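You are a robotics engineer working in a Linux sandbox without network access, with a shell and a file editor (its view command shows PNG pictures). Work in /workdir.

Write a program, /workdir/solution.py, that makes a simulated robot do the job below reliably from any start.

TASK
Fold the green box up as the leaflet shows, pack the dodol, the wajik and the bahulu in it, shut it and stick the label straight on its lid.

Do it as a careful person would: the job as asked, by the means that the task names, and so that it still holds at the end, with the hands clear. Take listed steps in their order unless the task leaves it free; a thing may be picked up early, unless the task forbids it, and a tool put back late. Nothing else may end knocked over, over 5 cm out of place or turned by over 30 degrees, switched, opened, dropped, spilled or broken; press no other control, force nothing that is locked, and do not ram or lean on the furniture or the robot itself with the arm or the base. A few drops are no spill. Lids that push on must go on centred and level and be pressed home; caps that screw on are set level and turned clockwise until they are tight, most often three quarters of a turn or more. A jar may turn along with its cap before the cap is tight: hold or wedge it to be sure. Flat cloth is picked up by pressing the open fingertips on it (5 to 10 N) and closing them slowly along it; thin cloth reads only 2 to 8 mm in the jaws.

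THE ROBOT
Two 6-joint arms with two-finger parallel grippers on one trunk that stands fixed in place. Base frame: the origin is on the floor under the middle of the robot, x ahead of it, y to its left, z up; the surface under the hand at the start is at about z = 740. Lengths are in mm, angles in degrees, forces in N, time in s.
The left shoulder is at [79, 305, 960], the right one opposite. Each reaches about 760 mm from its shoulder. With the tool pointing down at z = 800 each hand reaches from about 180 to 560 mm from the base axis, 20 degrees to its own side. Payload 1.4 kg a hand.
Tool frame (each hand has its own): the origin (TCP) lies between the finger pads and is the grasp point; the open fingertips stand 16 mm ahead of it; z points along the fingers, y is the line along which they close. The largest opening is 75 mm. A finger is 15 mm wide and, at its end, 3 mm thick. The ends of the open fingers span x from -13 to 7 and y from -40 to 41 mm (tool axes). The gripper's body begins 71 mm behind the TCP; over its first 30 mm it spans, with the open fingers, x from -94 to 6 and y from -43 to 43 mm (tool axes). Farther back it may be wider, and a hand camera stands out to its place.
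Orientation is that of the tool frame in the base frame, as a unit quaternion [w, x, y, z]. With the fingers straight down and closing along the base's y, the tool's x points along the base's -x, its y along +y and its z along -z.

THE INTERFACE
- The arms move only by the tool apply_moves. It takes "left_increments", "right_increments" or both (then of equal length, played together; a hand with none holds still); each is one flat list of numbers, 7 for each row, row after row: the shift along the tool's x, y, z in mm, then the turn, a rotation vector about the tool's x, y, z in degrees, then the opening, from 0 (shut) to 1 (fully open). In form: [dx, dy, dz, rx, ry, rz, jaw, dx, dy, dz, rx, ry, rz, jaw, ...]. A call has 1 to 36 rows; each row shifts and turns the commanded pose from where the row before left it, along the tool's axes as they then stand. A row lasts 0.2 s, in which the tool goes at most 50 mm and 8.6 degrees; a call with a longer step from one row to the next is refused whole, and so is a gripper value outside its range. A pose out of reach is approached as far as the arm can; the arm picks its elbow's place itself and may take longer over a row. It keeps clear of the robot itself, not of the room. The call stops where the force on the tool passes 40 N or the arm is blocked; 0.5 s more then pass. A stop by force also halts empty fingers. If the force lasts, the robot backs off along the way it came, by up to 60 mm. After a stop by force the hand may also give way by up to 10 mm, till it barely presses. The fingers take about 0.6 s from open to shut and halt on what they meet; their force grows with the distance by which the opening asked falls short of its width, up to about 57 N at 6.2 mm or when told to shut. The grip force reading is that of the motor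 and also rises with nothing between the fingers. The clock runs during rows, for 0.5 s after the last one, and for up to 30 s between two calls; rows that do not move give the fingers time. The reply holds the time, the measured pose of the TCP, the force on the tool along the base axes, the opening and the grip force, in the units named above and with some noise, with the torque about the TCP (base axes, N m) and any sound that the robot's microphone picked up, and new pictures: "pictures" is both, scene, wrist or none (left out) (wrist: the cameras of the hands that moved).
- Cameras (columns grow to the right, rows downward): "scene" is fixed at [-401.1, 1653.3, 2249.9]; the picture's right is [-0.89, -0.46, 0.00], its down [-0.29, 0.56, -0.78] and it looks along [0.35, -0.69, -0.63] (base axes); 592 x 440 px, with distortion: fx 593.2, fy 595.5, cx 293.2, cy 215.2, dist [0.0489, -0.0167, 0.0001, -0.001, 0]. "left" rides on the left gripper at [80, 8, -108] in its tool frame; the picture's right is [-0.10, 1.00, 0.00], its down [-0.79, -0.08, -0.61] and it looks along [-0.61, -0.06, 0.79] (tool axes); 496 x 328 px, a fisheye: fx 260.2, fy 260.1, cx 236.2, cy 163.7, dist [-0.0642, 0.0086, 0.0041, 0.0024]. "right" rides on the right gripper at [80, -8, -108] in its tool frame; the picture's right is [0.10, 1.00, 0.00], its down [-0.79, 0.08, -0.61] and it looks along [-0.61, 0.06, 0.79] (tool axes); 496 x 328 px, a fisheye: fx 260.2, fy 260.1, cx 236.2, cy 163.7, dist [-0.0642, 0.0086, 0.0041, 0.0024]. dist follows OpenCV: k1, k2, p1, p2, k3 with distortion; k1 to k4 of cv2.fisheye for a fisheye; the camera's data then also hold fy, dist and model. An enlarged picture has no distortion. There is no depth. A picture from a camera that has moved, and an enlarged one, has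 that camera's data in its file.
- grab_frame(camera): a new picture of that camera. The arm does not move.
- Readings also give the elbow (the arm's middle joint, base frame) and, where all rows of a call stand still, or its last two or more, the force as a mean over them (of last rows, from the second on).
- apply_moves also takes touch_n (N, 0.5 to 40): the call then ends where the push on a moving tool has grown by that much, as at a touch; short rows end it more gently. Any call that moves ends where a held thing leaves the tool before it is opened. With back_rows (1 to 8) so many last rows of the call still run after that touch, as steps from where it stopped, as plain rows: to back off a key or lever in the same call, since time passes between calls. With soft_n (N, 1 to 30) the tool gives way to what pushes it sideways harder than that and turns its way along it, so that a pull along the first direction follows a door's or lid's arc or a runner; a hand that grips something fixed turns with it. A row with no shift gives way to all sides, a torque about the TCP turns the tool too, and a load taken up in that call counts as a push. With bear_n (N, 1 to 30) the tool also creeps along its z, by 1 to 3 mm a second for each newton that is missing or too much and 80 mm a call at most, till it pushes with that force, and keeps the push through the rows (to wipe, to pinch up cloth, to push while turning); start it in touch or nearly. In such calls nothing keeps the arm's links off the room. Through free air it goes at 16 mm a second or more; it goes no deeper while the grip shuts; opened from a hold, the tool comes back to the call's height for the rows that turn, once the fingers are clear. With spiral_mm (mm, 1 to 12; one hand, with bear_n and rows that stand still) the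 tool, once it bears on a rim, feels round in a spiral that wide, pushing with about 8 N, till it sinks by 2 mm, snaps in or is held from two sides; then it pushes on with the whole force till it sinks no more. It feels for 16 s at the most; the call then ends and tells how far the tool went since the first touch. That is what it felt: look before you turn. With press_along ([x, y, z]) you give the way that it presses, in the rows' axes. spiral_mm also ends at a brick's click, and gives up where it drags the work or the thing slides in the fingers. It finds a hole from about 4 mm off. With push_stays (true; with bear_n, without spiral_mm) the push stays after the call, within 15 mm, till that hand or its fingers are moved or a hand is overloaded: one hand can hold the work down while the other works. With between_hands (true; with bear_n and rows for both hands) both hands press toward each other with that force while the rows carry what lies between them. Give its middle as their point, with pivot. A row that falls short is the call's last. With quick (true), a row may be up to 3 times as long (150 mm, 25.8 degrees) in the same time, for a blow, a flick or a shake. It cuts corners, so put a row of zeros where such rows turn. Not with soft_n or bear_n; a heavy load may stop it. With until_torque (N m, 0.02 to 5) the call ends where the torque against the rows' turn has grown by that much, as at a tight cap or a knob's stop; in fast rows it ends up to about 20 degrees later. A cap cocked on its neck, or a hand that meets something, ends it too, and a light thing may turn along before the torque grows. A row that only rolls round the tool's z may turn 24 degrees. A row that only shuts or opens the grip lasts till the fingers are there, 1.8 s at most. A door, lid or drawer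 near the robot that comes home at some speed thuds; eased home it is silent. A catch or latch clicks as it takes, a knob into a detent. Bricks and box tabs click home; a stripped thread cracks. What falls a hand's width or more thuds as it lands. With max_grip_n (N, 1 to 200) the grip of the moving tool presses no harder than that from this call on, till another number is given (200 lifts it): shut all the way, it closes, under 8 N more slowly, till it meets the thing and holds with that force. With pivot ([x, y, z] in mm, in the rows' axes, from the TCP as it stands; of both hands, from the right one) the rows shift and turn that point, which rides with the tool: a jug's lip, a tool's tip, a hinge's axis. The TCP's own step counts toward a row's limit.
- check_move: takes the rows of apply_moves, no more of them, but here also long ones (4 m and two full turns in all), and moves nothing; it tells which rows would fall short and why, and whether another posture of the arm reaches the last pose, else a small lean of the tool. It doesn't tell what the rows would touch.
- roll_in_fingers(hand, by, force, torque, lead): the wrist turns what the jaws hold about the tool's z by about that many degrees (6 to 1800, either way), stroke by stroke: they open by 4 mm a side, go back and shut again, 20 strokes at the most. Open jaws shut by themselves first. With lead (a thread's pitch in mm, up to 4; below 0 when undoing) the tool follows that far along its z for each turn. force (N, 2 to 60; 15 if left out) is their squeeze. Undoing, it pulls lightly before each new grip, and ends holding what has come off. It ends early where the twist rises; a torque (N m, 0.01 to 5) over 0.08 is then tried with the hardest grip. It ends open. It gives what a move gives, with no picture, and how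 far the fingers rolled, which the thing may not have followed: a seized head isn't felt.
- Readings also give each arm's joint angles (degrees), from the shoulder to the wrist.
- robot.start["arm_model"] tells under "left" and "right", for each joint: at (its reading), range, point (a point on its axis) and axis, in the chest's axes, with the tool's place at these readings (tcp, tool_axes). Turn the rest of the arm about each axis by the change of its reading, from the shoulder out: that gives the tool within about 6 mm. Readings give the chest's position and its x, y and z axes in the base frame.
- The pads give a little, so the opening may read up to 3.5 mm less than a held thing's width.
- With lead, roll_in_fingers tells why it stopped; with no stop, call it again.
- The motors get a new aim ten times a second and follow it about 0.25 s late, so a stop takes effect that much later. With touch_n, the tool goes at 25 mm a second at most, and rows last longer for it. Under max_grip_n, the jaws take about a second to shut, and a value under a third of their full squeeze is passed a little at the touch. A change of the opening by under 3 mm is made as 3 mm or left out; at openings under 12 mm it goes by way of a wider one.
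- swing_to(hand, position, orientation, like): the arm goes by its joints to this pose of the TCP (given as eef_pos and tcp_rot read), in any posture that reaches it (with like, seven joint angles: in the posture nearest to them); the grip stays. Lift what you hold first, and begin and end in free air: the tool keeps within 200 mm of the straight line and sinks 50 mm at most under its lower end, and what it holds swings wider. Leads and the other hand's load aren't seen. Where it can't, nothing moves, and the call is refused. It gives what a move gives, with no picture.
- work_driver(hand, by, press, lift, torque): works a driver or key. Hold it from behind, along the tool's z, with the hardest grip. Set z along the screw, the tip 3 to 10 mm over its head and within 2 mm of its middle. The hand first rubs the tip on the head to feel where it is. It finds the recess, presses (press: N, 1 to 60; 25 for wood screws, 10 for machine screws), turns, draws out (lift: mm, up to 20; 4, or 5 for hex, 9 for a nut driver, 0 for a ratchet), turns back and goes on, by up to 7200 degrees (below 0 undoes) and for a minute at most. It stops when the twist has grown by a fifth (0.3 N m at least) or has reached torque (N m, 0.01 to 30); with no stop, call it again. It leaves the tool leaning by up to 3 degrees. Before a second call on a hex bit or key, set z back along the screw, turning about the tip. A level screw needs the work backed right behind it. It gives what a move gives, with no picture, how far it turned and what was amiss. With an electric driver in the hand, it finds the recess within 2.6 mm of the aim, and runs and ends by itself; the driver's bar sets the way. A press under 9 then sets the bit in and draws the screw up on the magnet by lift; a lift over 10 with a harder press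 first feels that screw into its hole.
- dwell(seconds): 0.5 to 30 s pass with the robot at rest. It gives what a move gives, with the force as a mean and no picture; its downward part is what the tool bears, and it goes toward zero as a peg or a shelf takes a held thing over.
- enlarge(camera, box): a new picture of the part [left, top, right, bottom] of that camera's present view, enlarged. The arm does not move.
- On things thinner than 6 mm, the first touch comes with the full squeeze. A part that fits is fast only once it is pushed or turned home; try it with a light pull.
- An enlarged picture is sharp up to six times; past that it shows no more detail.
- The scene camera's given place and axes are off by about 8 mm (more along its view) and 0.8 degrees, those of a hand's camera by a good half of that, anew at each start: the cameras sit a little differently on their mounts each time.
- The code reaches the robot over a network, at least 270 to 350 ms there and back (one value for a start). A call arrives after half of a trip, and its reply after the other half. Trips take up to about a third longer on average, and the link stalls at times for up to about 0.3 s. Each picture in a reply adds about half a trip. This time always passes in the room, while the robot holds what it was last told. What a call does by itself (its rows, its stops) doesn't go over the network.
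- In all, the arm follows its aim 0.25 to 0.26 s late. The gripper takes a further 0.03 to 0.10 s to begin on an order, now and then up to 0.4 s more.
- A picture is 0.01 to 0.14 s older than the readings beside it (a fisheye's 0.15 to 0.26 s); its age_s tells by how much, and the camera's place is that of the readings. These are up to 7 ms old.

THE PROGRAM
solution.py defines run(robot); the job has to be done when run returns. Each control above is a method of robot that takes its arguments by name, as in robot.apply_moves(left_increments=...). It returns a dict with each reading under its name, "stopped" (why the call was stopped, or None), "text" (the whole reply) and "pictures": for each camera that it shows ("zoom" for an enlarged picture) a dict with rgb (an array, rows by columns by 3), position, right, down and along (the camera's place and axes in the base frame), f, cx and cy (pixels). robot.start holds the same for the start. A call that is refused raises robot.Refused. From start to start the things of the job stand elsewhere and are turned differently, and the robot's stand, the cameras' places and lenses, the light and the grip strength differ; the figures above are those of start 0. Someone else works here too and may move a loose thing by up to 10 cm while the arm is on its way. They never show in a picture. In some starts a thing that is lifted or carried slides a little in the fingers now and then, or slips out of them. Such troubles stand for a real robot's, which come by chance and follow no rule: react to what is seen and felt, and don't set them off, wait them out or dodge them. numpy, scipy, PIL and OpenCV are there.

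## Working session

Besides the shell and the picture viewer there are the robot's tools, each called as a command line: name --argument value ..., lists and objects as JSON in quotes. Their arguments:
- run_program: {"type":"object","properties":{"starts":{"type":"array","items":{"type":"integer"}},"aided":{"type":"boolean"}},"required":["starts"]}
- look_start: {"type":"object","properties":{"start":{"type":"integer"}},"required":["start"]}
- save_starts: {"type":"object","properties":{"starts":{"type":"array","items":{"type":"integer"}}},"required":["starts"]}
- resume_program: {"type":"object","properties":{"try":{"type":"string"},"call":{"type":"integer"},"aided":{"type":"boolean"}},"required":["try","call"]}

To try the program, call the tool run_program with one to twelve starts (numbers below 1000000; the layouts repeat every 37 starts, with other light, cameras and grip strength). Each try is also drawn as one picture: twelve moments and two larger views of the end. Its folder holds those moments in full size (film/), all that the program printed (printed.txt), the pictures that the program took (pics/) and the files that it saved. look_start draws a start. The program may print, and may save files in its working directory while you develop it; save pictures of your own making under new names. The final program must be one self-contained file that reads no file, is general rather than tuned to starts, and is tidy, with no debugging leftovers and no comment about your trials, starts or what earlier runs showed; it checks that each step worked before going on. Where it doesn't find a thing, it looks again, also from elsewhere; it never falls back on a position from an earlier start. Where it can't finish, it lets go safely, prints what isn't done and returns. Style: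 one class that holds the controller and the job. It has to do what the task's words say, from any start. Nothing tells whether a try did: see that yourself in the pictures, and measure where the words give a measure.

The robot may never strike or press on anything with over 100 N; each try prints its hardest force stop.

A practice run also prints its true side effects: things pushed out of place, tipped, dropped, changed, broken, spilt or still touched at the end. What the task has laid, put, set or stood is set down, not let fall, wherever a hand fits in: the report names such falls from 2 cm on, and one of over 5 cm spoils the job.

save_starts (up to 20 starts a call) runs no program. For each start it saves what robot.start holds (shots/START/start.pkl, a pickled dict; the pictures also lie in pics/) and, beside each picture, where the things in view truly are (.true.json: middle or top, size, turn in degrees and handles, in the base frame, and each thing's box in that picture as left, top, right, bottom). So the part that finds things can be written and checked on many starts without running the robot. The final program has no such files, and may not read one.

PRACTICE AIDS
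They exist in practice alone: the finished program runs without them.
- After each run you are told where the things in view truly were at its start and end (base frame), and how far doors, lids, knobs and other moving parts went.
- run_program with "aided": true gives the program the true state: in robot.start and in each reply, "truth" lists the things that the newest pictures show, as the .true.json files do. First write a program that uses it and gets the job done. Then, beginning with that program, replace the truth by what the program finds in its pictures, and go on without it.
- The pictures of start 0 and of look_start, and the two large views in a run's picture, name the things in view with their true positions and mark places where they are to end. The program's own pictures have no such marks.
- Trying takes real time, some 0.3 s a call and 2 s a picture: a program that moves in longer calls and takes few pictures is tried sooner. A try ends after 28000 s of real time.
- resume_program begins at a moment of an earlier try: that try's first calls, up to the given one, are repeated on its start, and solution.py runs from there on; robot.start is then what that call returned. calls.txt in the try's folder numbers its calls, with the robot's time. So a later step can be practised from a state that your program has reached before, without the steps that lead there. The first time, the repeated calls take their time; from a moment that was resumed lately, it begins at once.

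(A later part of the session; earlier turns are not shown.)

```bash
cd /workdir; grep -n "def " src/20_vision.py src/25_things.py src/15_room.py; sed -n '/def fit_box/,/def calibrate/p' src/20_vision.py
```

```text
src/20_vision.py:4:    def build_blank(self):
src/20_vision.py:42:    def folded(self, angles=None):
src/20_vision.py:51:    def box(self):
src/20_vision.py:54:    def hidden(self, eye, points, poses, balls=(np.zeros((0, 3)), 0)):
src/20_vision.py:71:    def edge_points(self, eye, angles):
src/20_vision.py:87:    def shoot(self, h):
src/20_vision.py:94:    def prepare(self, h, camera):
src/20_vision.py:110:    def eye(self, view, learnt=None):
src/20_vision.py:116:    def find_edges(self, view, eye, angles, reach):
src/20_vision.py:146:    def stray(self, view, eye, angles):
src/20_vision.py:156:    def fit_box(self, view, eye, guess, spread, reaches):
src/20_vision.py:166:        def state():
src/20_vision.py:207:    def scan(self, view, fit, name):
src/20_vision.py:209:        def score(angle):
src/20_vision.py:220:    def fit_mount(self, view):
src/20_vision.py:230:        def pixels(x, ahead=0.0):
src/20_vision.py:253:    def look_errors(self, looks):
src/20_vision.py:260:        def error(d):
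src/20_vision.py:268:    def remember(self, view, fit):
src/20_vision.py:285:    def adjust(self, rounds=2):
src/20_vision.py:310:    def look(self, h, view=None, guesses=({},)):
src/20_vision.py:316:        def starts():
src/20_vision.py:345:    def vantages(self, h, target, far=(190, 290), count=500, tilt=32, high=0.27):
src/20_vision.py:358:    def in_sight(self, h, goal, points, poses):
src/20_vision.py:367:    def insight(self, h, goal, names):
src/20_vision.py:381:    def inspect(self, h, after, disturbed=(), mishaps=()):
src/20_vision.py:410:    def calibrate(self, h, count):
src/20_vision.py:437:    def spot_box(self, view, angles):
src/25_things.py:4:    def footprints(self, view, mask):
src/25_things.py:17:    def wrappers(self, view):
src/25_things.py:23:    def notice(self, view):
src/25_things.py:41:    def spot_label(self, view, middle, reach, on_lid=False):
src/25_things.py:46:        def shades(places, points):
src/25_things.py:50:        def share(hits, values):
src/25_things.py:53:        def match(places):
src/25_things.py:80:    def seek_label(self):
src/25_things.py:93:    def note_label(self, view):
src/25_things.py:102:    def in_tray(self, place):
src/25_things.py:105:    def note(self, name, place, far=999):
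src/25_things.py:117:    def view_of(self, h, place, size, far):
src/25_things.py:131:    def view_inside(self):
src/25_things.py:138:    def seek(self, name):
src/25_things.py:154:    def find_table_edge(self, views):
src/15_room.py:4:    def build_gripper(self):
src/15_room.py:20:    def hand_balls(self, h, goal, jaw):
src/15_room.py:26:    def balls(self, h, q, jaw):
src/15_room.py:36:    def true_balls(self, h, q, jaw):
src/15_room.py:40:    def body(self, h, q, jaw, push=0):
src/15_room.py:44:    def stance(self, h):
src/15_room.py:48:    def slabs(self, angles=None, place=np.eye(4)):
src/15_room.py:56:    def box_slabs(self):
src/15_room.py:59:    def gap(self, centres, slabs, touch=()):
src/15_room.py:69:    def room(self, body, touch=()):
src/15_room.py:81:    def apart(self, one, other):
src/15_room.py:87:    def between(self, a, start, end, step=38):
src/15_room.py:94:    def route(self, h, goal, jaw):
src/15_room.py:100:        def room(q):
src/15_room.py:106:        def tries():
src/15_room.py:134:    def travel(self, h, goal, jaw=None):
src/15_room.py:144:    def follow(self, h, path, goal, jaw):
src/15_room.py:154:    def park(self, h):
src/15_room.py:162:    def reach(self, h, goal, jaw=None, body=None):
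    def fit_box(self, view, eye, guess, spread, reaches):
        """Fits the camera's pose (box frame) and the creases to a view.

        spread: how far the box (shift, yaw) and the camera (turn, shift) may be off.
        """
        names, free = list(self.panels), self.unsure
        columns = [names.index(name) for name in free]
        prior = np.r_[spread[0], spread[0], spread[1], [spread[2]] * 3, [spread[3]] * 3, list(free.values())] ** -2.0
        x, start = np.zeros(len(prior)), eye

        def state():
            return (inv(planar(*x[:3], 0)) @ start @ motion(x[3:9]),
                    {name: guess.get(name, self.angles[name]) + d for name, d in zip(free, x[9:])})

        for reach in reaches:
            eye, angles = state()
            e = self.find_edges(view, eye, angles, reach)
            good = e.strength > 0.14
            index, points, across, off = e.index[good], e.points[good], e.across[good], e.off[good]
            local = carry(inv(eye), points)
            slope = np.stack([dot(project(view.camera, local + d * 0.1) - project(view.camera, local), across) * 10
                              for d in np.eye(3)], -1)
            in_box = slope @ eye[:3, :3].T
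            parts = [in_box[:, :2], np.radians(np.cross(points, in_box)[:, 2:]),
                     -np.radians(np.cross(local, slope)), -slope]
            for name, column in zip(free, columns):
                panel, place = self.panels[name], e.poses[column]
                parts.append((np.radians(np.cross(points - carry(place, panel.hinge), in_box) @ (place[:3, :3] @ panel.axis))
                              * self.moved_by[self.edges.panel[index], column])[:, None])
            jacobian, change = np.hstack(parts), np.zeros(len(x))
            trust = np.clip(e.strength[good] / 0.5, 0.25, 1) ** 2 * np.where(self.edges.crease[index] > 0, 0.3, 1)
            for scale in (reach, reach / 2, reach / 3, reach / 4, reach / 4):
                weight = trust / (1 + ((off - jacobian @ change) / scale) ** 2) ** 2 / max(1, reach / 2) ** 2
                normal, pull = jacobian.T @ (jacobian * weight[:, None]), jacobian.T @ (weight * off)
                change = np.linalg.solve(normal + np.diag(prior), pull - prior * x)
            x = x + change
        eye, angles = state()
        normal, pull = normal[3:, 3:], pull[3:] - normal[3:] @ change
        creases = np.linalg.inv(normal[6:, 6:] + np.diag(prior[9:]))
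        hit = np.zeros(len(e.index), bool)
        hit[good] = abs(off - jacobian @ change) < 1.3
        doubt = np.diag(np.linalg.inv(jacobian.T @ (jacobian * weight[:, None]) + np.diag(prior))) ** 0.5
        stray = self.stray(view, eye, angles)
        return SimpleNamespace(
            eye=eye, guess=guess, angles=angles, stray=stray, doubt=dict(zip(free, doubt[9:])),
            carried={name: hit[self.moved_by[self.edges.panel[e.index], k]] for k, name in enumerate(names)},
            hits=hit.sum(), share=hit.mean() if len(hit) else 0.0, score=hit.sum() - 0.7 * ((~hit).sum() + stray),
            seen={name: hit[(self.edges.panel[e.index] == k) & (self.edges.crease[e.index] == 0)] for k, name in enumerate(names)},
            normal=normal[:6, :6] - normal[:6, 6:] @ creases @ normal[6:, :6],
            pull=pull[:6] - normal[:6, 6:] @ creases @ (pull[6:] - prior[9:] * x[9:]))

    def scan(self, view, fit, name):
        """Tries a crease at all its angles, and fits the box anew with the best one."""
        def score(angle):
            e = self.find_edges(view, fit.eye, {**fit.angles, name: angle}, 3)
            return (1.7 * (e.strength > 0.14) * np.exp(-(e.off / 2.2) ** 2) - 0.7).sum() - 0.7 * self.stray(view, fit.eye, {**fit.angles, name: angle})

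        best = max(range(-24, 94, 3) if name == "lid" else range(-45, 115, 3), key=score)
        new = self.fit_box(view, fit.eye, {**fit.angles, name: best}, (3, 1, 0.5, 2), (4, 3, 2, 2))
        plain = new.seen[name].sum() > max(9, 0.6 * len(new.seen[name])) or new.stray < fit.stray * 0.7 - 8
        return new if plain and new.score > fit.score + 8 else fit

    # ---------------------------------------------------------------- learning the arms

    def fit_mount(self, view):
        """Finds how the camera sits on the open hand, from the fingers' outline."""
        h = view.hand
        a = self.arms[h]
        points, ways = (np.vstack(v) * (1, SIDE[h], 1) for v in zip(*(dotted(np.array(line, float), 2.5)
                                                                     for line in GRIPPER_OUTLINE)))
        image = view.rgb[..., 1]
        dark = np.median(image[-38:-13, 170:330])
        x, prior = np.zeros(6), ARM_SPREAD[12:18] ** -2.0

        def pixels(x, ahead=0.0):
            return project(view.camera, carry(inv(a.mount @ motion(x)), points + ways * ahead))

        for reach in (24, 18, 12, 8, 4, 2, 2):
            here = pixels(x)
            across = unit(pixels(x, 0.2) - here)[:, ::-1] * (SIDE[h], -SIDE[h])
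            offsets = np.arange(-reach - 4, reach + 4.1, 0.5)
            line = sample(image, here[:, None] + across[:, None] * offsets[:, None])
            off, strength = peak((line[:, 8:-4] - line[:, 4:-8]) * (line[:, :-12] < dark * 1.6)
                                 * (line[:, 12:] > 1.35 * line[:, :-12]), offsets[6:-6], reach)
            jacobian = np.stack([dot(pixels(x + d * 0.01) - here, across) * 100 for d in np.eye(6)], -1)
            change = np.zeros(6)
            for scale in (reach, reach / 2, reach / 4, reach / 4):
                weight = (strength > 12) / (1 + ((off - jacobian @ change) / scale) ** 2) ** 2 / max(1, reach / 2) ** 2
                normal = jacobian.T @ (jacobian * weight[:, None]) + np.diag(prior)
                change = np.linalg.solve(normal, jacobian.T @ (weight * off) - prior * x)
            x = x + change
        if (weight > 0.5).mean() < 0.55:
            return False
        a.mean[12:18] = a.learnt[12:18] = x
        a.weight[12:18, 12:18] = np.linalg.inv(np.linalg.inv(normal) + np.diag([0.05] * 3 + [0.3] * 3) ** 2)
        return True

    def look_errors(self, looks):
        """How far the model is off at some looks of one hand, its slopes, and the unknowns that these belong to."""
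        h, size = looks[0].hand, len(ARM_MEAN)
        many = SimpleNamespace(hand=h, **{k: np.array([getattr(look, k) for look in looks])
                                          for k in ("q", "eye", "place")})
        places = np.array(self.box_places)[many.place]

        def error(d):
            return six(inv(planar(*(places + d[size:]).T) @ many.eye) @ self.eye(many, self.arms[h].learnt + d[:size]))

        off = error(np.zeros(size + 3))
        slopes = np.stack([(error(d * 0.01) - off) * 100 for d in np.eye(size + 3)], -1)
        return off, slopes, [np.r_[np.arange(size) + HANDS.index(h) * size, 2 * size + 3 * k + np.arange(3)]
                             for k in many.place]

    def remember(self, view, fit):
        """Keeps what a fit tells about the camera's pose over the box, and learns from it."""
        soften = np.linalg.inv(np.eye(6) + fit.normal * LOOK_NOISE ** 2)
        look = SimpleNamespace(hand=view.hand, q=view.q, eye=fit.eye, place=len(self.box_places) - 1,
                               normal=soften @ fit.normal, pull=soften @ fit.pull)
        if self.looks and not self.touched:
            off, slope, index = (v[0] for v in self.look_errors([look]))
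            noise = np.linalg.inv(look.normal + 1e-4 * np.eye(6))
            off = off - noise @ look.pull
            self.touched = off @ np.linalg.solve(slope @ self.doubt[np.ix_(index, index)] @ slope.T + noise, off) > 60
        if self.touched:
            place = self.eye(view) @ inv(fit.eye)
            self.box_places.append(np.r_[place[:2, 3], heading(place)])
            look.place, self.touched = look.place + 1, False
        self.looks.append(look)
        self.adjust()

    def adjust(self, rounds=2):
        """Finds the arms' errors and the box's places that agree best with all the looks."""
        size = len(ARM_MEAN)
        for _ in range(rounds):
            normal = np.diag(np.r_[np.zeros(2 * size), np.full(3 * len(self.box_places), 1e-3)])
            pull = np.zeros(len(normal))
            for i, (h, a) in enumerate(self.arms.items()):
                own = np.arange(size) + i * size
                normal[np.ix_(own, own)] += a.weight
                pull[own] -= a.weight @ (a.learnt - a.mean)
                looks = [look for look in self.looks if look.hand == h]
                for look, off, slope, index in zip(looks, *self.look_errors(looks)) if looks else ():
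                    force = look.pull - look.normal @ off
                    look.misfit = force @ np.linalg.solve(look.normal + 1e-3 * np.eye(6), force)
                    trust = 1 / (1 + look.misfit / 40) if len(looks) > 4 else 1
                    normal[np.ix_(index, index)] += trust * slope.T @ look.normal @ slope
                    pull[index] += trust * slope.T @ force
            change = np.linalg.solve(normal, pull)
            for i, a in enumerate(self.arms.values()):
                a.learnt = a.learnt + change[i * size:(i + 1) * size]
            self.box_places = list(self.box_places + change[2 * size:].reshape(-1, 3))
        self.doubt = np.linalg.inv(normal)
        for a in self.arms.values():
            a.goal = self.true_pose(a, a.q, a.learnt)

    def look(self, h, view=None, guesses=({},)):
        """Looks at the box and updates its place and its creases. Returns the fit if the box was seen."""
        view, fits = view or self.shoot(h), []
        known = sum(look.hand == h for look in self.looks) > 4
        fine, wide = (6, 4, 3, 2, 2), (20, 16, 12, 8, 5, 3, 2, 2)

        def starts():
            if known:
                yield self.box, guesses, (3, 1, 0.5, 2), fine if len(guesses) == 1 else wide[2:]
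            if self.box_places:
                yield self.box, guesses, (15, 4, 0.7, 3) if known else (20, 5, 4, 20), wide
            for guess in guesses[:2]:
                for place in [] if any(fit.share > 0.6 for fit in fits) else self.spot_box(view, guess):
                    yield place, [guess], (20, 6, 0.7, 3) if known else (25, 6, 4, 20), wide

        for place, shapes, spread, reaches in starts():
            fits += [self.fit_box(view, inv(place) @ self.eye(view), guess, spread, reaches) for guess in shapes]
            if self.box_places and any(fit.share > 0.7 and fit.stray < 25 for fit in fits):
                break
        fit = max(fits, key=lambda fit: fit.score, default=None)
        if fit and known and 0.45 < fit.share < 0.87 and self.angles["back"] > 40:
            fits = [self.fit_box(view, shift(aside) @ fit.eye, shape, (3, 1, 0.5, 2), fine[1:])
                    for aside in (8 * X, -8 * X, 6 * Y, -6 * Y) for shape in [fit.angles, fit.guess][:1 + (fit.angles["lid"] > 12)]]
            fit = max(fit, *fits, key=lambda fit: fit.score)
        for name, doubt in self.unsure.items() if fit and known else ():
            hits, share = (fit.carried[name], 0.7) if fit.stray > 20 else (fit.seen[name], 0.5 * (doubt > 2))
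            if "top" not in name and hits.sum() < share * len(hits) - 2:
                fit = self.scan(view, fit, name)
        if fit is None or fit.hits < 50 or fit.share < 0.45:
            return None
        for name, doubt in fit.doubt.items():
            self.angles[name], self.unsure[name] = fit.angles[name], min(self.unsure[name], max(1.5 * doubt, 1.0))
        self.remember(view, fit)
        return fit

    def vantages(self, h, target, far=(190, 290), count=500, tilt=32, high=0.27):
        """Free poses in which a hand's camera looks down on a point, and how far the arm has to go for each."""
        a = self.arms[h]
        turns = (spin(self.random.uniform(-tilt, tilt, (count, 3)) * (1, 1, 0), 1.0)
                 @ spin(Z, self.random.uniform(-180, 180, count)) @ spin(Y, 180))
        goals = placed(turns, target, carry(a.mount, unit((0, -high, 1)) * self.random.uniform(*far, (count, 1))))
        q, spare = self.motor_angles(h, goals)
        goals, q = goals[spare > 5], q[spare > 5]
        body = self.body(h, q, OPEN)
        good = np.minimum(self.room(body), self.gap(body[:, 1], self.box_slabs())) > 14
        good &= goals[:, 2, 3] > TABLE + 45
        return goals[good], norm((q[good] - a.q) * (2, 2, 1.5, 1, 1, 0.7))

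    def in_sight(self, h, goal, points, poses):
        """Which points (box frame) the camera of an open hand would see from a pose."""
        eye = inv(self.box) @ goal @ self.arms[h].mount
        local = carry(inv(eye), points)
        seen = (abs(project(self.robot.start["pictures"][h], local) - (248, 150)) < (230, 140)).all(1) & (local[:, 2] > 0)
        hand = self.hand_balls(h, inv(self.box) @ goal, OPEN), self.radii[:len(self.hand)]
        seen[seen] = ~self.hidden(eye[:3, 3], points[seen], poses, hand)
        return seen

    def insight(self, h, goal, names):
        """How well a hand's camera would see, from a pose, the worst of some creases and the box as a whole."""
        eye = inv(self.box) @ goal @ self.arms[h].mount
        points, outward, up, usable, poses = self.edge_points(eye[:3, 3], {})
        usable[usable] = self.in_sight(h, goal, points[usable], poses)
        ways = points - eye[:3, 3]
        across = unit(np.cross(np.cross(up, outward), ways)) / norm(ways)[:, None]
        seen = [usable.sum() / 130]
        for name in names:
            k, panel = list(self.panels).index(name), self.panels[name]
            moves = np.cross(poses[k, :3, :3] @ panel.axis, points - carry(poses[k], panel.hinge))
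            seen.append(norm(dot(moves, across) * usable * self.moved_by[self.edges.panel, k]) / 0.6)
        return min(*seen, 1.2)

    def inspect(self, h, after, disturbed=(), mishaps=()):
        """Finds out how the creases stand that a step should have brought to these angles."""
        after = {name: angle for name, angle in after.items() if name in self.unsure}
        before = {name: self.angles[name] for name in after}
        guesses = [{name: before[name] + (after[name] - before[name]) * t for name in after} for t in (1, 0, 0.55, 1.25)]
        guesses[2:] = mishaps or guesses[2:]
        self.angles.update(after)
        self.unsure.update({name: max(self.unsure[name], 2.5) for name in self.unsure if abs(self.angles[name]) > 8})
        names = [name for name in after if "top" not in name]
        doubts = {**dict.fromkeys(disturbed, 7.0), **dict.fromkeys(after, 3.0), **dict.fromkeys(names, 12.0)}
        self.unsure.update({name: doubt for name, doubt in doubts.items() if name in self.unsure})
        middle = np.mean([carry(self.folded()[name], [*self.panels[name].outline.mean(0), 0]) for name in ["floor", *names]], 0)
        for attempt in range(9):
            hand = h if attempt % 3 < 2 else OTHER[h]
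            if attempt or self.insight(hand, self.arms[hand].goal, names) < 0.7:
                goals, far = self.vantages(hand, carry(self.box, middle), (190, 290) if attempt < 2 else (250, 380))
                near = np.argsort(far + (far < 35 * bool(attempt)) * 500)[:30]
                if not len(near):
                    continue
                best = max(near, key=lambda k: self.insight(hand, goals[k], names) - far[k] / 400 + self.random.uniform(0, 0.1))
                with suppress(Snag):
                    self.reach(hand, goals[best], OPEN)
            fit = self.look(hand, guesses=guesses if after else ({},))
            if fit and fit.stray < 25 + 10 * attempt and all(
                    fit.doubt[name] < 4 + 5 * ("inner" in name) and fit.seen[name].sum() >= 0.4 * len(fit.seen[name]) for name in names):
                return True
            self.unsure.update(dict.fromkeys(names, 12.0))
        return False

    def calibrate(self, h, count):
```

```bash
cd /workdir; for r in 39 42 44 50 52 59 60 74; do echo "# $r"; awk '/^=== fold the tuck/{f=1; print substr($0,1,120); next} /^===/{f=0} f&&/\] (pinch|over|back|leave) /' runs/044_start$r/out.txt | sed -E 's/ +/ /g; s/ (fw|lfe|lbe|rfe|rbe|low|row|liw|riw|lwt|rwt|llw|rlw)=[-0-9.]+//g; s/\[ /[/g; s/ g[0-9]+//; s/t=[0-9.]+ \| //; s/cost [-0-9]+ //' | cut -c1-150 | head -10; done
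```

```text
# 39
=== fold the tuck by left t=1785.5 along [8.3 1.3 -5.4] box [395.6 -140.2 -90.4] 
[666] pinch l tip[54. 25. 200.1] err[-1.5 -0. -3.4] F[0.7 -0.2 5.4] w2.1 B396,-134,741,-89,0 bw=89.9 l=11.5 tf=2.0
[667] over l tip[53.8 9. 153. ] err[-0.2 -0.5 -7.9] F[0.2 -2. 4.3] w2.1 B434,-134,741,-89,0 l=26.6 tf=72.8
[670] back l tip[52.2 11.8 171.6] err[-1.9 1.5 -7.3] F[-1.1 0.6 1.8] w2.1 B434,-132,741,-89,0 l=25.7 tf=42.6
[671] leave l tip[53.7 -40.2 194.7] err[-0.4 1.5 -2.3] F[0.8 0.9 -0.7] w34.0 B434,-132,741,-89,0 l=12.3 tf=42.9
=== fold the tuck by left t=1841.3 along [3.4 7.6 -5.5] box [432.8 -137.3 -90.3] 
[677] pinch l tip[62.5 2.7 186.9] err[2. 2. 2.6] F[-1.6 -1. 4. ] w2.1 B434,-132,741,-89,0 l=12.3 tf=41.3
[678] over l tip[62.1 3.7 158. ] err[-0.1 -0.3 -2.6] F[-2.5 -2.8 5.1] w2.1 B452,-131,741,-89,0 l=21.0 tf=80.3
[680] back l tip[61.9 8.6 177.6] err[-0.5 2.2 -1.9] F[2.3 0.5 1.9] w2.1 B452,-132,741,-89,0 l=18.5 tf=52.4
[681] leave l tip[60.6 -43.7 193.9] err[-1.6 1.8 -3.8] F[2.6 0.8 -0.2] w34.0 B452,-132,741,-89,0 l=12.8 tf=47.1
# 42
=== fold the tuck by right t=1712.4 along [-8.3 -0.2 -5.6] box [452.3 59.2 -139.6] 
[645] pinch r tip[-50.7 59.3 228.9] err[18.8 -1.3 -31.7] F[1.9 -0.6 -1.4] w0.0 B458,60,741,-139,0 bw=89.7 l=-0.7 tf=-29.3
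=== fold the tuck by right t=1737.0 along [-7.4 -0.3 -6.7] box [453.7 59. -139.9] 
[654] pinch r tip[-35.5 63.9 209.3] err[-1.3 3.2 3.4] F[0.4 -0.2 2.4] w2.0 B471,46,742,-140,0 bw=90.3 l=4.2 tf=-7.4
[655] over r tip[-33.3 17. 159.2] err[2.2 0.2 -1.1] F[1.8 0. 5.9] w2.0 B470,46,741,-141,0 bw=90.8 l=8.8 tf=93.1
[657] back r tip[-34.6 22. 183.4] err[0.9 3.6 -0.2] F[-0.4 -0.3 2.9] w2.2 B471,47,741,-141,0 bw=90.9 l=6.4 tf=61.9
[658] leave r tip[-35.1 -31.8 203.5] err[0.4 1. 0. ] F[2.6 2.4 -0.5] w34.2 B471,47,741,-141,0 l=1.6 tf=55.2
# 44
=== fold the tuck by left t=1751.0 along [9. 0.6 -4.3] box [414.1 -162.1 -98.2] 
[674] pinch l tip[33.7 38.1 205.3] err[1. -2.2 -0.8] F[-0.3 -2.1 6.7] w1.9 B425,-161,741,-99,0 bw=89.2 l=6.7 tf=2.7
[675] over l tip[35. 10.5 155.5] err[1.3 -5.4 -9.7] F[-1.6 -3.8 4.3] w1.9 B464,-169,741,-99,0 l=25.1 tf=67.9
[678] back l tip[32.6 16.8 177.7] err[-1.1 -2.3 -6.9] F[0.6 0.5 1.6] w1.9 B465,-165,741,-98,0 l=23.4 tf=39.2
[679] leave l tip[32. -30.3 205. ] err[-1.7 0.5 -2.8] F[1.6 1. -0.4] w33.9 B465,-165,741,-98,0 l=11.4 tf=40.3
=== fold the tuck by left t=1808.0 along [3.4 7.5 -5.7] box [454.2 -166.6 -97.9] 
[686] pinch l tip[65. 6.3 186.8] err[3.1 0.8 3.5] F[1.9 0.2 4.9] w1.9 B464,-165,741,-98,0 l=11.6 tf=41.0
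[687] over l tip[63.1 6.5 155.3] err[-1.4 -0.9 0.9] F[-1.7 -2.5 4.9] w1.9 B470,-164,741,-98,0 bw=89.3 l=14.4 tf=95.9
[689] back l tip[62.8 8.6 175.5] err[-2. 0.7 -0. ] F[-1.2 -2.2 2.9] w1.9 B470,-164,742,-97,0 l=12.6 tf=64.7
[690] leave l tip[63.6 -47.2 185. ] err[-1.5 -1.6 -3.5] F[1.4 0.5 -2.2] w33.9 B470,-164,741,-97,0 l=11.5 tf=56.8
# 50
=== fold the tuck by left t=1637.7 along [6.2 1.1 -7.8] box [437.8 -77.7 -50.3] 
[598] pinch l tip[32.1 37.4 197.7] err[-1.6 0.1 -5.6] F[-0.8 -0.2 3.1] w2.3 B438,-82,741,-51,0 bw=89.6 l=8.4
[599] over l tip[31.7 21.1 154.6] err[-0.2 -0.5 -8.7] F[0.4 -1.7 0.7] w2.3 B471,-55,741,-53,0 l=26.7 tf=69.6
[602] back l tip[31. 26.1 171.3] err[-1. 2.9 -8.2] F[-1.2 -0. 1.8] w2.3 B471,-54,741,-52,0 l=24.7 tf=41.4
[603] leave l tip[33.6 -27.5 201.3] err[2. 0.1 0.8] F[-0. -0.5 1. ] w34.2 B471,-55,741,-52,0 l=12.4 tf=41.2
# 52
=== fold the tuck by right t=1659.2 along [-6.2 0.9 -7.8] box [408.6 45.2 -112.5] 
[598] pinch r tip[-57.1 38. 201.3] err[0.1 0.1 -3.1] F[-1.5 0.8 3.9] w2.0 B416,37,741,-113,0 bw=89.3 l=9.9 tf=-2.7
[599] over r tip[-56.6 17.8 151.3] err[0.3 -0.9 -13.8] F[1.9 -0.7 2.2] w2.0 B462,19,742,-112,0 l=31.7 tf=62.0
[602] back r tip[-53.9 24. 171.6] err[3. 2.9 -10.7] F[1.1 0.2 1.5] w2.0 B458,16,742,-114,0 l=28.2 tf=35.5
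[603] leave r tip[-56.5 -29.2 203. ] err[0.1 -0. -1.7] F[0.2 0.5 -0.4] w34.0 B458,16,741,-114,0 l=13.9 tf=37.1
=== fold the tuck by right t=1776.0 along [-6.2 6.1 -4.9] box [454.9 60.7 -128.8] 
[634] pinch r tip[-71.1 2. 186.8] err[-0.4 1. -2. ] F[0.2 0. 2.9] w2.0 B458,52,741,-130,0 l=14.5 tf=36.1
[635] over r tip[-68.7 10.2 149.7] err[2.3 4.7 -8.7] F[1.4 -0.6 2.8] w2.0 B487,25,741,-131,0 bw=90.6 l=30.3 tf=71.2
[638] back r tip[-68.5 11.6 167. ] err[2.5 6.1 -9.9] F[1.5 0.7 0.8] w2.0 B487,25,742,-131,0 l=29.0 tf=41.7
[639] leave r tip[-72. -45.9 195.2] err[-1. 1.1 1.7] F[2.9 2.1 0.7] w34.0 B487,26,741,-131,0 l=13.9 tf=41.9
# 59
=== fold the tuck by left t=1492.1 along [6.2 1.2 -7.8] box [392.9 -53.9 -66.6] 
[586] pinch l tip[56.6 54.8 201.8] err[-0.7 1.6 -3.4] F[5.1 0.9 5.6] w2.0 B400,-47,742,-66,0 bw=89.8 tf=8.6
[587] over l tip[57.9 28.6 168.3] err[1.3 1.6 1.6] F[-1. -2. 5.2] w2.2 B402,-47,741,-66,0 bw=89.2 l=2.0 tf=92.4
[589] back l tip[58.3 32.4 185.2] err[1.6 2.2 1.4] F[-0.4 -0.2 2.8] w2.2 B401,-48,741,-66,0 bw=89.4 l=1.1 tf=62.9
[590] leave l tip[57.5 -16.7 207. ] err[0.8 2.2 -1.6] F[0.4 0.2 -2.4] w34.0 B402,-48,741,-66,0 bw=89.4 l=1.0 tf=54.5
# 60
=== fold the tuck by right t=1686.2 along [-9. 0.2 -4.4] box [400.8 107.1 -109.1] 
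[637] pinch r tip[-33.5 52.1 204.4] err[-0.8 -0.8 -2.6] F[-0.1 -0.6 5.5] w2.0 B405,98,741,-110,0 bw=89.9 tf=2.4
[638] over r tip[-33.8 12.3 166.5] err[-0.2 -1.9 1.4] F[1.5 -0.7 3.8] w2.0 B406,99,741,-110,0 bw=89.7 l=4.7 tf=92.1
[640] back r tip[-33.7 17.3 185.3] err[-0.2 0.3 1.7] F[1.4 -2.1 3.1] w2.0 B405,98,741,-110,0 bw=90.0 l=2.8 tf=63.1
[641] leave r tip[-34.3 -31.2 203.6] err[-0.8 1.8 -2.8] F[-1.2 0.4 -0.7] w34.0 B405,98,741,-110,0 l=1.6 tf=54.5
# 74
=== fold the tuck by right t=1581.8 along [-9. 0.3 -4.4] box [414.9 117.8 -111.7] 
[598] pinch r tip[-33.1 53.5 203.7] err[-0.4 -1.1 -3.3] F[-1.8 0.8 6.5] w2.0 B421,121,741,-111,0 bw=90.0 l=-0.8 tf=4.2
[599] over r tip[-34.7 20.3 168.9] err[-1.6 -1. 2.3] F[1.8 -1.6 4.4] w2.0 B428,120,741,-111,0 bw=89.5 l=4.5 tf=90.2
[601] back r tip[-34. 23.9 186.3] err[-0.8 -0.9 1.7] F[0.3 -1.1 2.3] w2.0 B428,120,741,-111,0 bw=90.0 l=3.3 tf=60.6
[602] leave r tip[-32.4 -25.3 206.1] err[0.8 -1. -3.2] F[-0.3 0.3 -1.1] w34.1 B428,120,741,-111,0 l=1.4 tf=53.2
```

```bash
cd /workdir; ls sim; wc -l sim/*.py; grep -n -i "stiff\|crease\|kc\b" sim/*.py | head -30; cat sim/s1.py sim/tr.py | cut -c1-220
```

```text
film.py
go.py
lg.sh
out
par.py
s1.py
s2.py
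s3.py
s4.py
s5.py
sim.py
t1.py
t2.py
t_flip.py
tr.py
    8 sim/film.py
   24 sim/go.py
   31 sim/par.py
   12 sim/s1.py
    7 sim/s2.py
   19 sim/s3.py
   19 sim/s4.py
   14 sim/s5.py
  191 sim/sim.py
    7 sim/t1.py
    7 sim/t2.py
   13 sim/t_flip.py
   43 sim/tr.py
  395 total
sim/par.py:7:def crease(s, a, dt):
sim/par.py:9:    s.m.qpos_spring[s.ca] = np.radians(.6 * s.peak) if not RATCHET else np.radians(ratchet(s, a, dt)); s.m.jnt_stiffness[s.cj] = 0.75e-3 * s.clen * [5 if "top" in k else 1 for k in s.cn]
sim/sim.py:60:                x += f'<joint name="{name}" pos="{S(p.hinge / 1e3)}" axis="{S(p.axis)}" range="{-2 if name == "lid" else LIMITS[0]} {160 if name == "tuck" else LIMITS[1]}" damping=".002" armature="2e-5" stiffness=".1" solreflimit=".004 1"/>'
sim/sim.py:114:        crease(s, np.degrees(d.qpos[s.ca]), .02); extras(s)
"""s1.py state place stage tries"""
from tr import *
state, place, stage, n = eval(sys.argv[1]), eval(sys.argv[2]), sys.argv[3], int(sys.argv[4])
p, r = fresh(9, state, place, int(os.environ.get('SEED', 0)))
for i, k in enumerate(prog.SWEETS) if stage == 'shut_lid' else ():
    a = r.m.jnt_qposadr[r.m.body(k).jntadr[0]]; P = inv(p.offset) @ p.box @ planar((i - 1) * 54, 3, 0, 12.3); r.d.qpos[a:a + 3] = P[:3, 3] / 1e3; r.d.qpos[a + 3:a + 7] = Rotation.from_matrix(P[:3, :3]).as_quat()[[3, 0, 1
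for i in range(n):
    try:
        if getattr(p, stage)(): break
    except Exception: print(traceback.format_exc()[-300:])
    print(os.environ.get('TAG'), p.robot.n, {prog.short(k): (round(p.angles[k]), round(p.now(k))) for k in list(p.panels)[1:] if abs(p.now(k) - state.get(k.replace('left ', '').replace('right ', '').replace(' ', '_'), 0)
keep(r)
"""Harness for single-step trials: from tr import *; p, r = fresh(start, angles, place)"""
import sys, os, time, pickle, traceback
os.environ['OPENBLAS_NUM_THREADS'] = '1'; sys.path.insert(0, '/workdir/sim'); import sim
from sim import *
d = '/workdir/sim/out/run_start9_' + os.environ.get('TAG', 't'); os.makedirs(d, exist_ok=True); os.chdir(d); open('prog.py', 'w').write(open('/workdir/solution.py').read()); sys.path.insert(0, d)
import prog
pre2 = dict(front=82); pre3 = dict(pre2, tuck=22); pre4 = dict(pre3, back=63, tuck=21); pre5 = dict(pre4, back=85); pre6 = dict(pre5, front_ear=70, back_ear=70)
pre6b = dict(pre6, inner=38, top=8); pre7 = dict(pre6, outer=90, top=90, inner=90, front=88, back=88, front_ear=90, back_ear=90); pre8 = dict(pre7, wing=86); pre9 = dict(pre8, tuck=88)
def fresh(n, angles, place, seed=0, clear=True):
    state, r, calls = pickle.load(open(f'/workdir/sim/out/run_start{n}/ck0.pkl', 'rb')); p = prog.Dev(r)
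    p.__dict__.update({a: b for a, b in state.items() if a not in ('robot', 'panels', 'edges', 'hand', 'fingers', 'radii', 'rim')}); p.robot.n = calls; p.random = np.random.default_rng(seed)
    r.film = True; r.log = prog.OUT; [vars(a).setdefault('adrift', False) for a in p.arms.values()]
    for name, v in angles.items():
        name = name.replace('_', ' ')
        for m in [name] if name in p.angles else ['left ' + name, 'right ' + name]: p.angles[m] = v; i = r.cn.index(m); r.d.qpos[r.ca[i]] = np.radians(v); r.rest[i] = v; p.unsure[m] = 3.
    for h in HANDS: p.park(h)
    r.m.jnt_range[r.m.joint('tuck').id][1] = np.radians(160)
    f = .13 / sum(r.m.body(k).mass[0] for k in p.panels)
    for k in p.panels: b = r.m.body(k).id; r.m.body_inertia[b] *= f; r.m.body_mass[b] *= f
    for k in prog.SWEETS: b = r.m.body(k).id; r.m.body_inertia[b] *= .02 / r.m.body_mass[b]; r.m.body_mass[b] = .02
    def setb(body, P): a = r.m.jnt_qposadr[r.m.body(body).jntadr[0]]; r.d.qpos[a:a + 3] = P[:3, 3] / 1e3; r.d.qpos[a + 3:a + 7] = Rotation.from_matrix(P[:3, :3]).as_quat()[[3, 0, 1, 2]]
    r.setb = setb if False else None
    P = planar(*place, 740.05); setb('floor', inv(p.offset) @ P)
    if clear:
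        for i, k in enumerate(prog.SWEETS): setb(k, planar(300 + 100 * i, 800, 0, 749.1)); p.note(k, None)
    r.d.qvel[:] = 0; mj.mj_forward(r.m, r.d); r.idle(1); p.box_places.append(np.array(place, float)); p.touched = True; p.adjust(); p.wait(.5); p.inspect('left', {})
    return p, r
def do(p, step, move=False):
    job = p.arrange(step, p.box)
    if not job: return None
    b0 = prog.true_place(p); ok = 'ok'
    try: job.step.run(job)
    except prog.Snag as e: ok = str(e)[:30]; p.recover(e)
    p.wait(.5); return job, ok, prog.true_place(p) - b0
def keep(r): pickle.dump(r.frames, open('frames.pkl', 'wb'))
def resume(n, k, tag=''):
    state, r, calls = pickle.load(open(f'/workdir/sim/out/run_start{n}{tag}/ck{k}.pkl', 'rb')); p = prog.Dev(r)
    p.__dict__.update({a: b for a, b in state.items() if a not in ('robot', 'panels', 'edges', 'hand', 'fingers', 'radii', 'rim')}); p.robot.n = calls; r.film = True; r.log = prog.OUT
    return p, r
def show(views, name='/workdir/v/f.png', cols=3):
    ims = [np.uint8(v.rgb * (0.6 + 0.4 * v.free[..., None])) for v in views if v is not None]
    while len(ims) % cols: ims.append(ims[0] * 0)
    cv2.imwrite(name, np.vstack([np.hstack(ims[i:i + cols]) for i in range(0, len(ims), cols)])[..., ::-1])
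```

```bash
cd /workdir; for r in 39 42 44 50 52 58 59 60 61 74; do echo "# $r"; awk '/^=== (lift the lid|push back)/{f=1; printf "%s %s:", $2,$3; next} /^===/{if(f)print ""; f=0} f&&/\] (pinch|bow|over|leave) /{s=" "$2; for(i=1;i<=NF;i++) if($i ~ /^(bw|l|tf)=/) s=s" "$i; printf "%s;", s}' runs/044_start$r/out.txt | cut -c1-200 | head -4; done; cat sim/par.py
```

```text
# 39
lift the: pinch tf=58.0; bow l=10.5 tf=55.7; over bw=113.9 l=6.5 tf=-11.0; leave bw=51.9 l=0.9 tf=8.8;
push back: over bw=135.2 l=1.4; leave bw=79.2 l=1.4 tf=8.6;
# 42
lift the: pinch l=2.2 tf=50.2; bow bw=10.7 l=11.9 tf=39.1; over bw=101.4 l=5.9 tf=3.5; leave bw=47.3 l=0.8 tf=11.3;push back: over bw=138.7 l=1.6 tf=-31.8; leave bw=86.1 l=1.0 tf=-30.2;
# 44
lift the: pinch l=0.6 tf=53.6; bow bw=9.5 l=11.2 tf=41.3; over bw=113.1 l=5.8 tf=-13.9; leave bw=52.1 l=0.9 tf=3.7;push back: over bw=136.3 l=1.6; leave bw=82.6 l=1.4;
# 50
lift the: pinch tf=58.4; bow bw=7.8 l=10.5 tf=53.2; over bw=115.5 l=7.5 tf=-18.3; leave bw=52.5 l=0.9 tf=3.7;
push back: over bw=137.9 l=1.3; leave bw=80.5 l=1.2 tf=3.5;
# 52
lift the: pinch l=1.7 tf=53.5; bow bw=10.2 l=11.7 tf=40.6; over bw=113.6 l=5.8 tf=-13.2; leave bw=51.4 l=0.9 tf=4.9;push back: over bw=138.4 l=1.4 tf=-10.2; leave bw=85.5 l=1.1 tf=-10.2;
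# 58
lift the: pinch l=0.9 tf=58.8; bow bw=8.9 l=11.4 tf=50.6; over bw=112.8 l=6.3 tf=-13.0; leave bw=51.2 l=0.9 tf=6.8;
push back: over bw=136.5 l=1.7; leave bw=82.3;
# 59
lift the: pinch l=1.0 tf=56.4; bow l=12.4 tf=44.8; over bw=112.9 l=5.2 tf=-12.6; leave bw=50.9 l=0.9 tf=6.7;
push back: over bw=137.8 l=1.3; leave bw=84.4 l=1.1;
# 60
lift the: pinch tf=62.2; bow bw=8.3 l=10.7 tf=54.1; over bw=114.6 l=6.4 tf=-13.7; leave bw=52.0 l=0.9 tf=6.6;
push back: over bw=135.5 l=1.8; leave bw=80.3 l=1.4;
push back: over bw=138.1; leave bw=82.9 tf=6.3;
# 61
lift the: pinch tf=52.6; bow bw=9.1 l=11.1 tf=43.1; over bw=120.7 l=5.7 tf=-8.6; leave bw=55.9 l=1.0 tf=8.8;
push back: over bw=137.8 l=1.2 tf=-36.4; leave bw=83.3 l=1.0 tf=-35.5;
push back: over bw=139.4 l=-0.6 tf=-35.5; leave bw=83.9 tf=-35.5;
# 74
lift the: pinch tf=61.3; bow bw=8.5 l=11.1 tf=51.1; over bw=114.5 l=5.8 tf=-14.8; leave bw=52.6 l=0.9 tf=5.1;
push back: over bw=139.0 l=1.4 tf=4.9; leave bw=84.7 l=1.3;
CARD_DENSITY, MU_CARD, MU_FINGER, MU_PAD, PAD, IMPRATIO, LIMITS, INNER_END = 230, .5, .55, 1.0, 30, 10, (-150, 170), 227.5
MU_PAD = float(os.environ.get('MU', MU_PAD))
FEEDER_OFF = (0, 42.5, -75)
FEEDER = [(cube((-59, -59, 0), (59, 61, 74.9)), (50, 52, 58))]
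LEAFLETS = {}
LEAFLET = [(carry(swing(np.zeros(3), Y, 25.), cube((0, -150, 0), (4, 150, 220))), (200, 200, 195))]
def crease(s, a, dt):
    p = s.peak = np.clip(s.peak, a - 15, a + 15); s.peak += (a - p) * dt / 10 * (abs(a - .6 * p) > .4 * abs(p) + 6)
    s.m.qpos_spring[s.ca] = np.radians(.6 * s.peak) if not RATCHET else np.radians(ratchet(s, a, dt)); s.m.jnt_stiffness[s.cj] = 0.75e-3 * s.clen * [5 if "top" in k else 1 for k in s.cn]
RATCHET = True
def ratchet(s, a, dt):
    r = s.rest
    r = np.where(a > 15, np.maximum(r, .6 * (a - 15)), np.where(a < -15, np.minimum(r, .6 * (a + 15)), r))
    r = r + np.where(a > 0, np.maximum(.6 * a - r, 0), np.minimum(.6 * a - r, 0)) * dt / 10 * (abs(a - r) > 4)
    r = np.minimum(r, a + 38); s.rest = r; return r
def extras(s):
    m, d = s.m, s.d
    for h in HANDS:
        e = m.equality(h + ' tab').id
        if not d.eq_active[e]:
            p = np.array([-SIDE[h] * 227.5, 0, 1.5]); w = carry(inv(s.B('floor')) @ s.B(h + ' inner'), p)
            if abs(w[0]) > 89 and w[2] < 6.5 and abs(w[0]) < 100:
                m.eq_data[e, :3] = p / 1e3; m.eq_data[e, 3:6] = w / 1e3; d.eq_active[e] = 1; s.sounds.append('click')
    st = vars(s).setdefault('lab', ['feeder', s.label0])
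    for h in HANDS:
        T = s.B(h); w = d.joint(h + 'f1').qpos[0] * 2e3
        if st[0] == 'feeder' and w < 1.5 and norm(T[:3, 3] - carry(st[1], (0, -25, 0))) < 12: st[0] = h
        elif st[0] == h:
            st[1] = T @ pose(np.c_[X, Z, -Y], (0, 0, 23))
            if w > 8: st[:] = 'lid', pose(aimed(Z, np.cross(T[:3, 2], Z)), T[:3, 3] * (1, 1, 0) + unit(T[:3, 2] * (1, 1, 0)) * 23 + Z * (743.3 if T[2, 3] < 775 else 806.5))
    a = m.jnt_qposadr[m.body('label').jntadr[0]]; d.qpos[a:a + 3] = st[1][:3, 3] / 1e3; d.qpos[a + 3:a + 7] = Rotation.from_matrix(st[1][:3, :3]).as_quat()[[3, 0, 1, 2]]; a = m.jnt_dofadr[m.body('label').jntadr[0]]; d.qvel[a:a + 6] = 0
```

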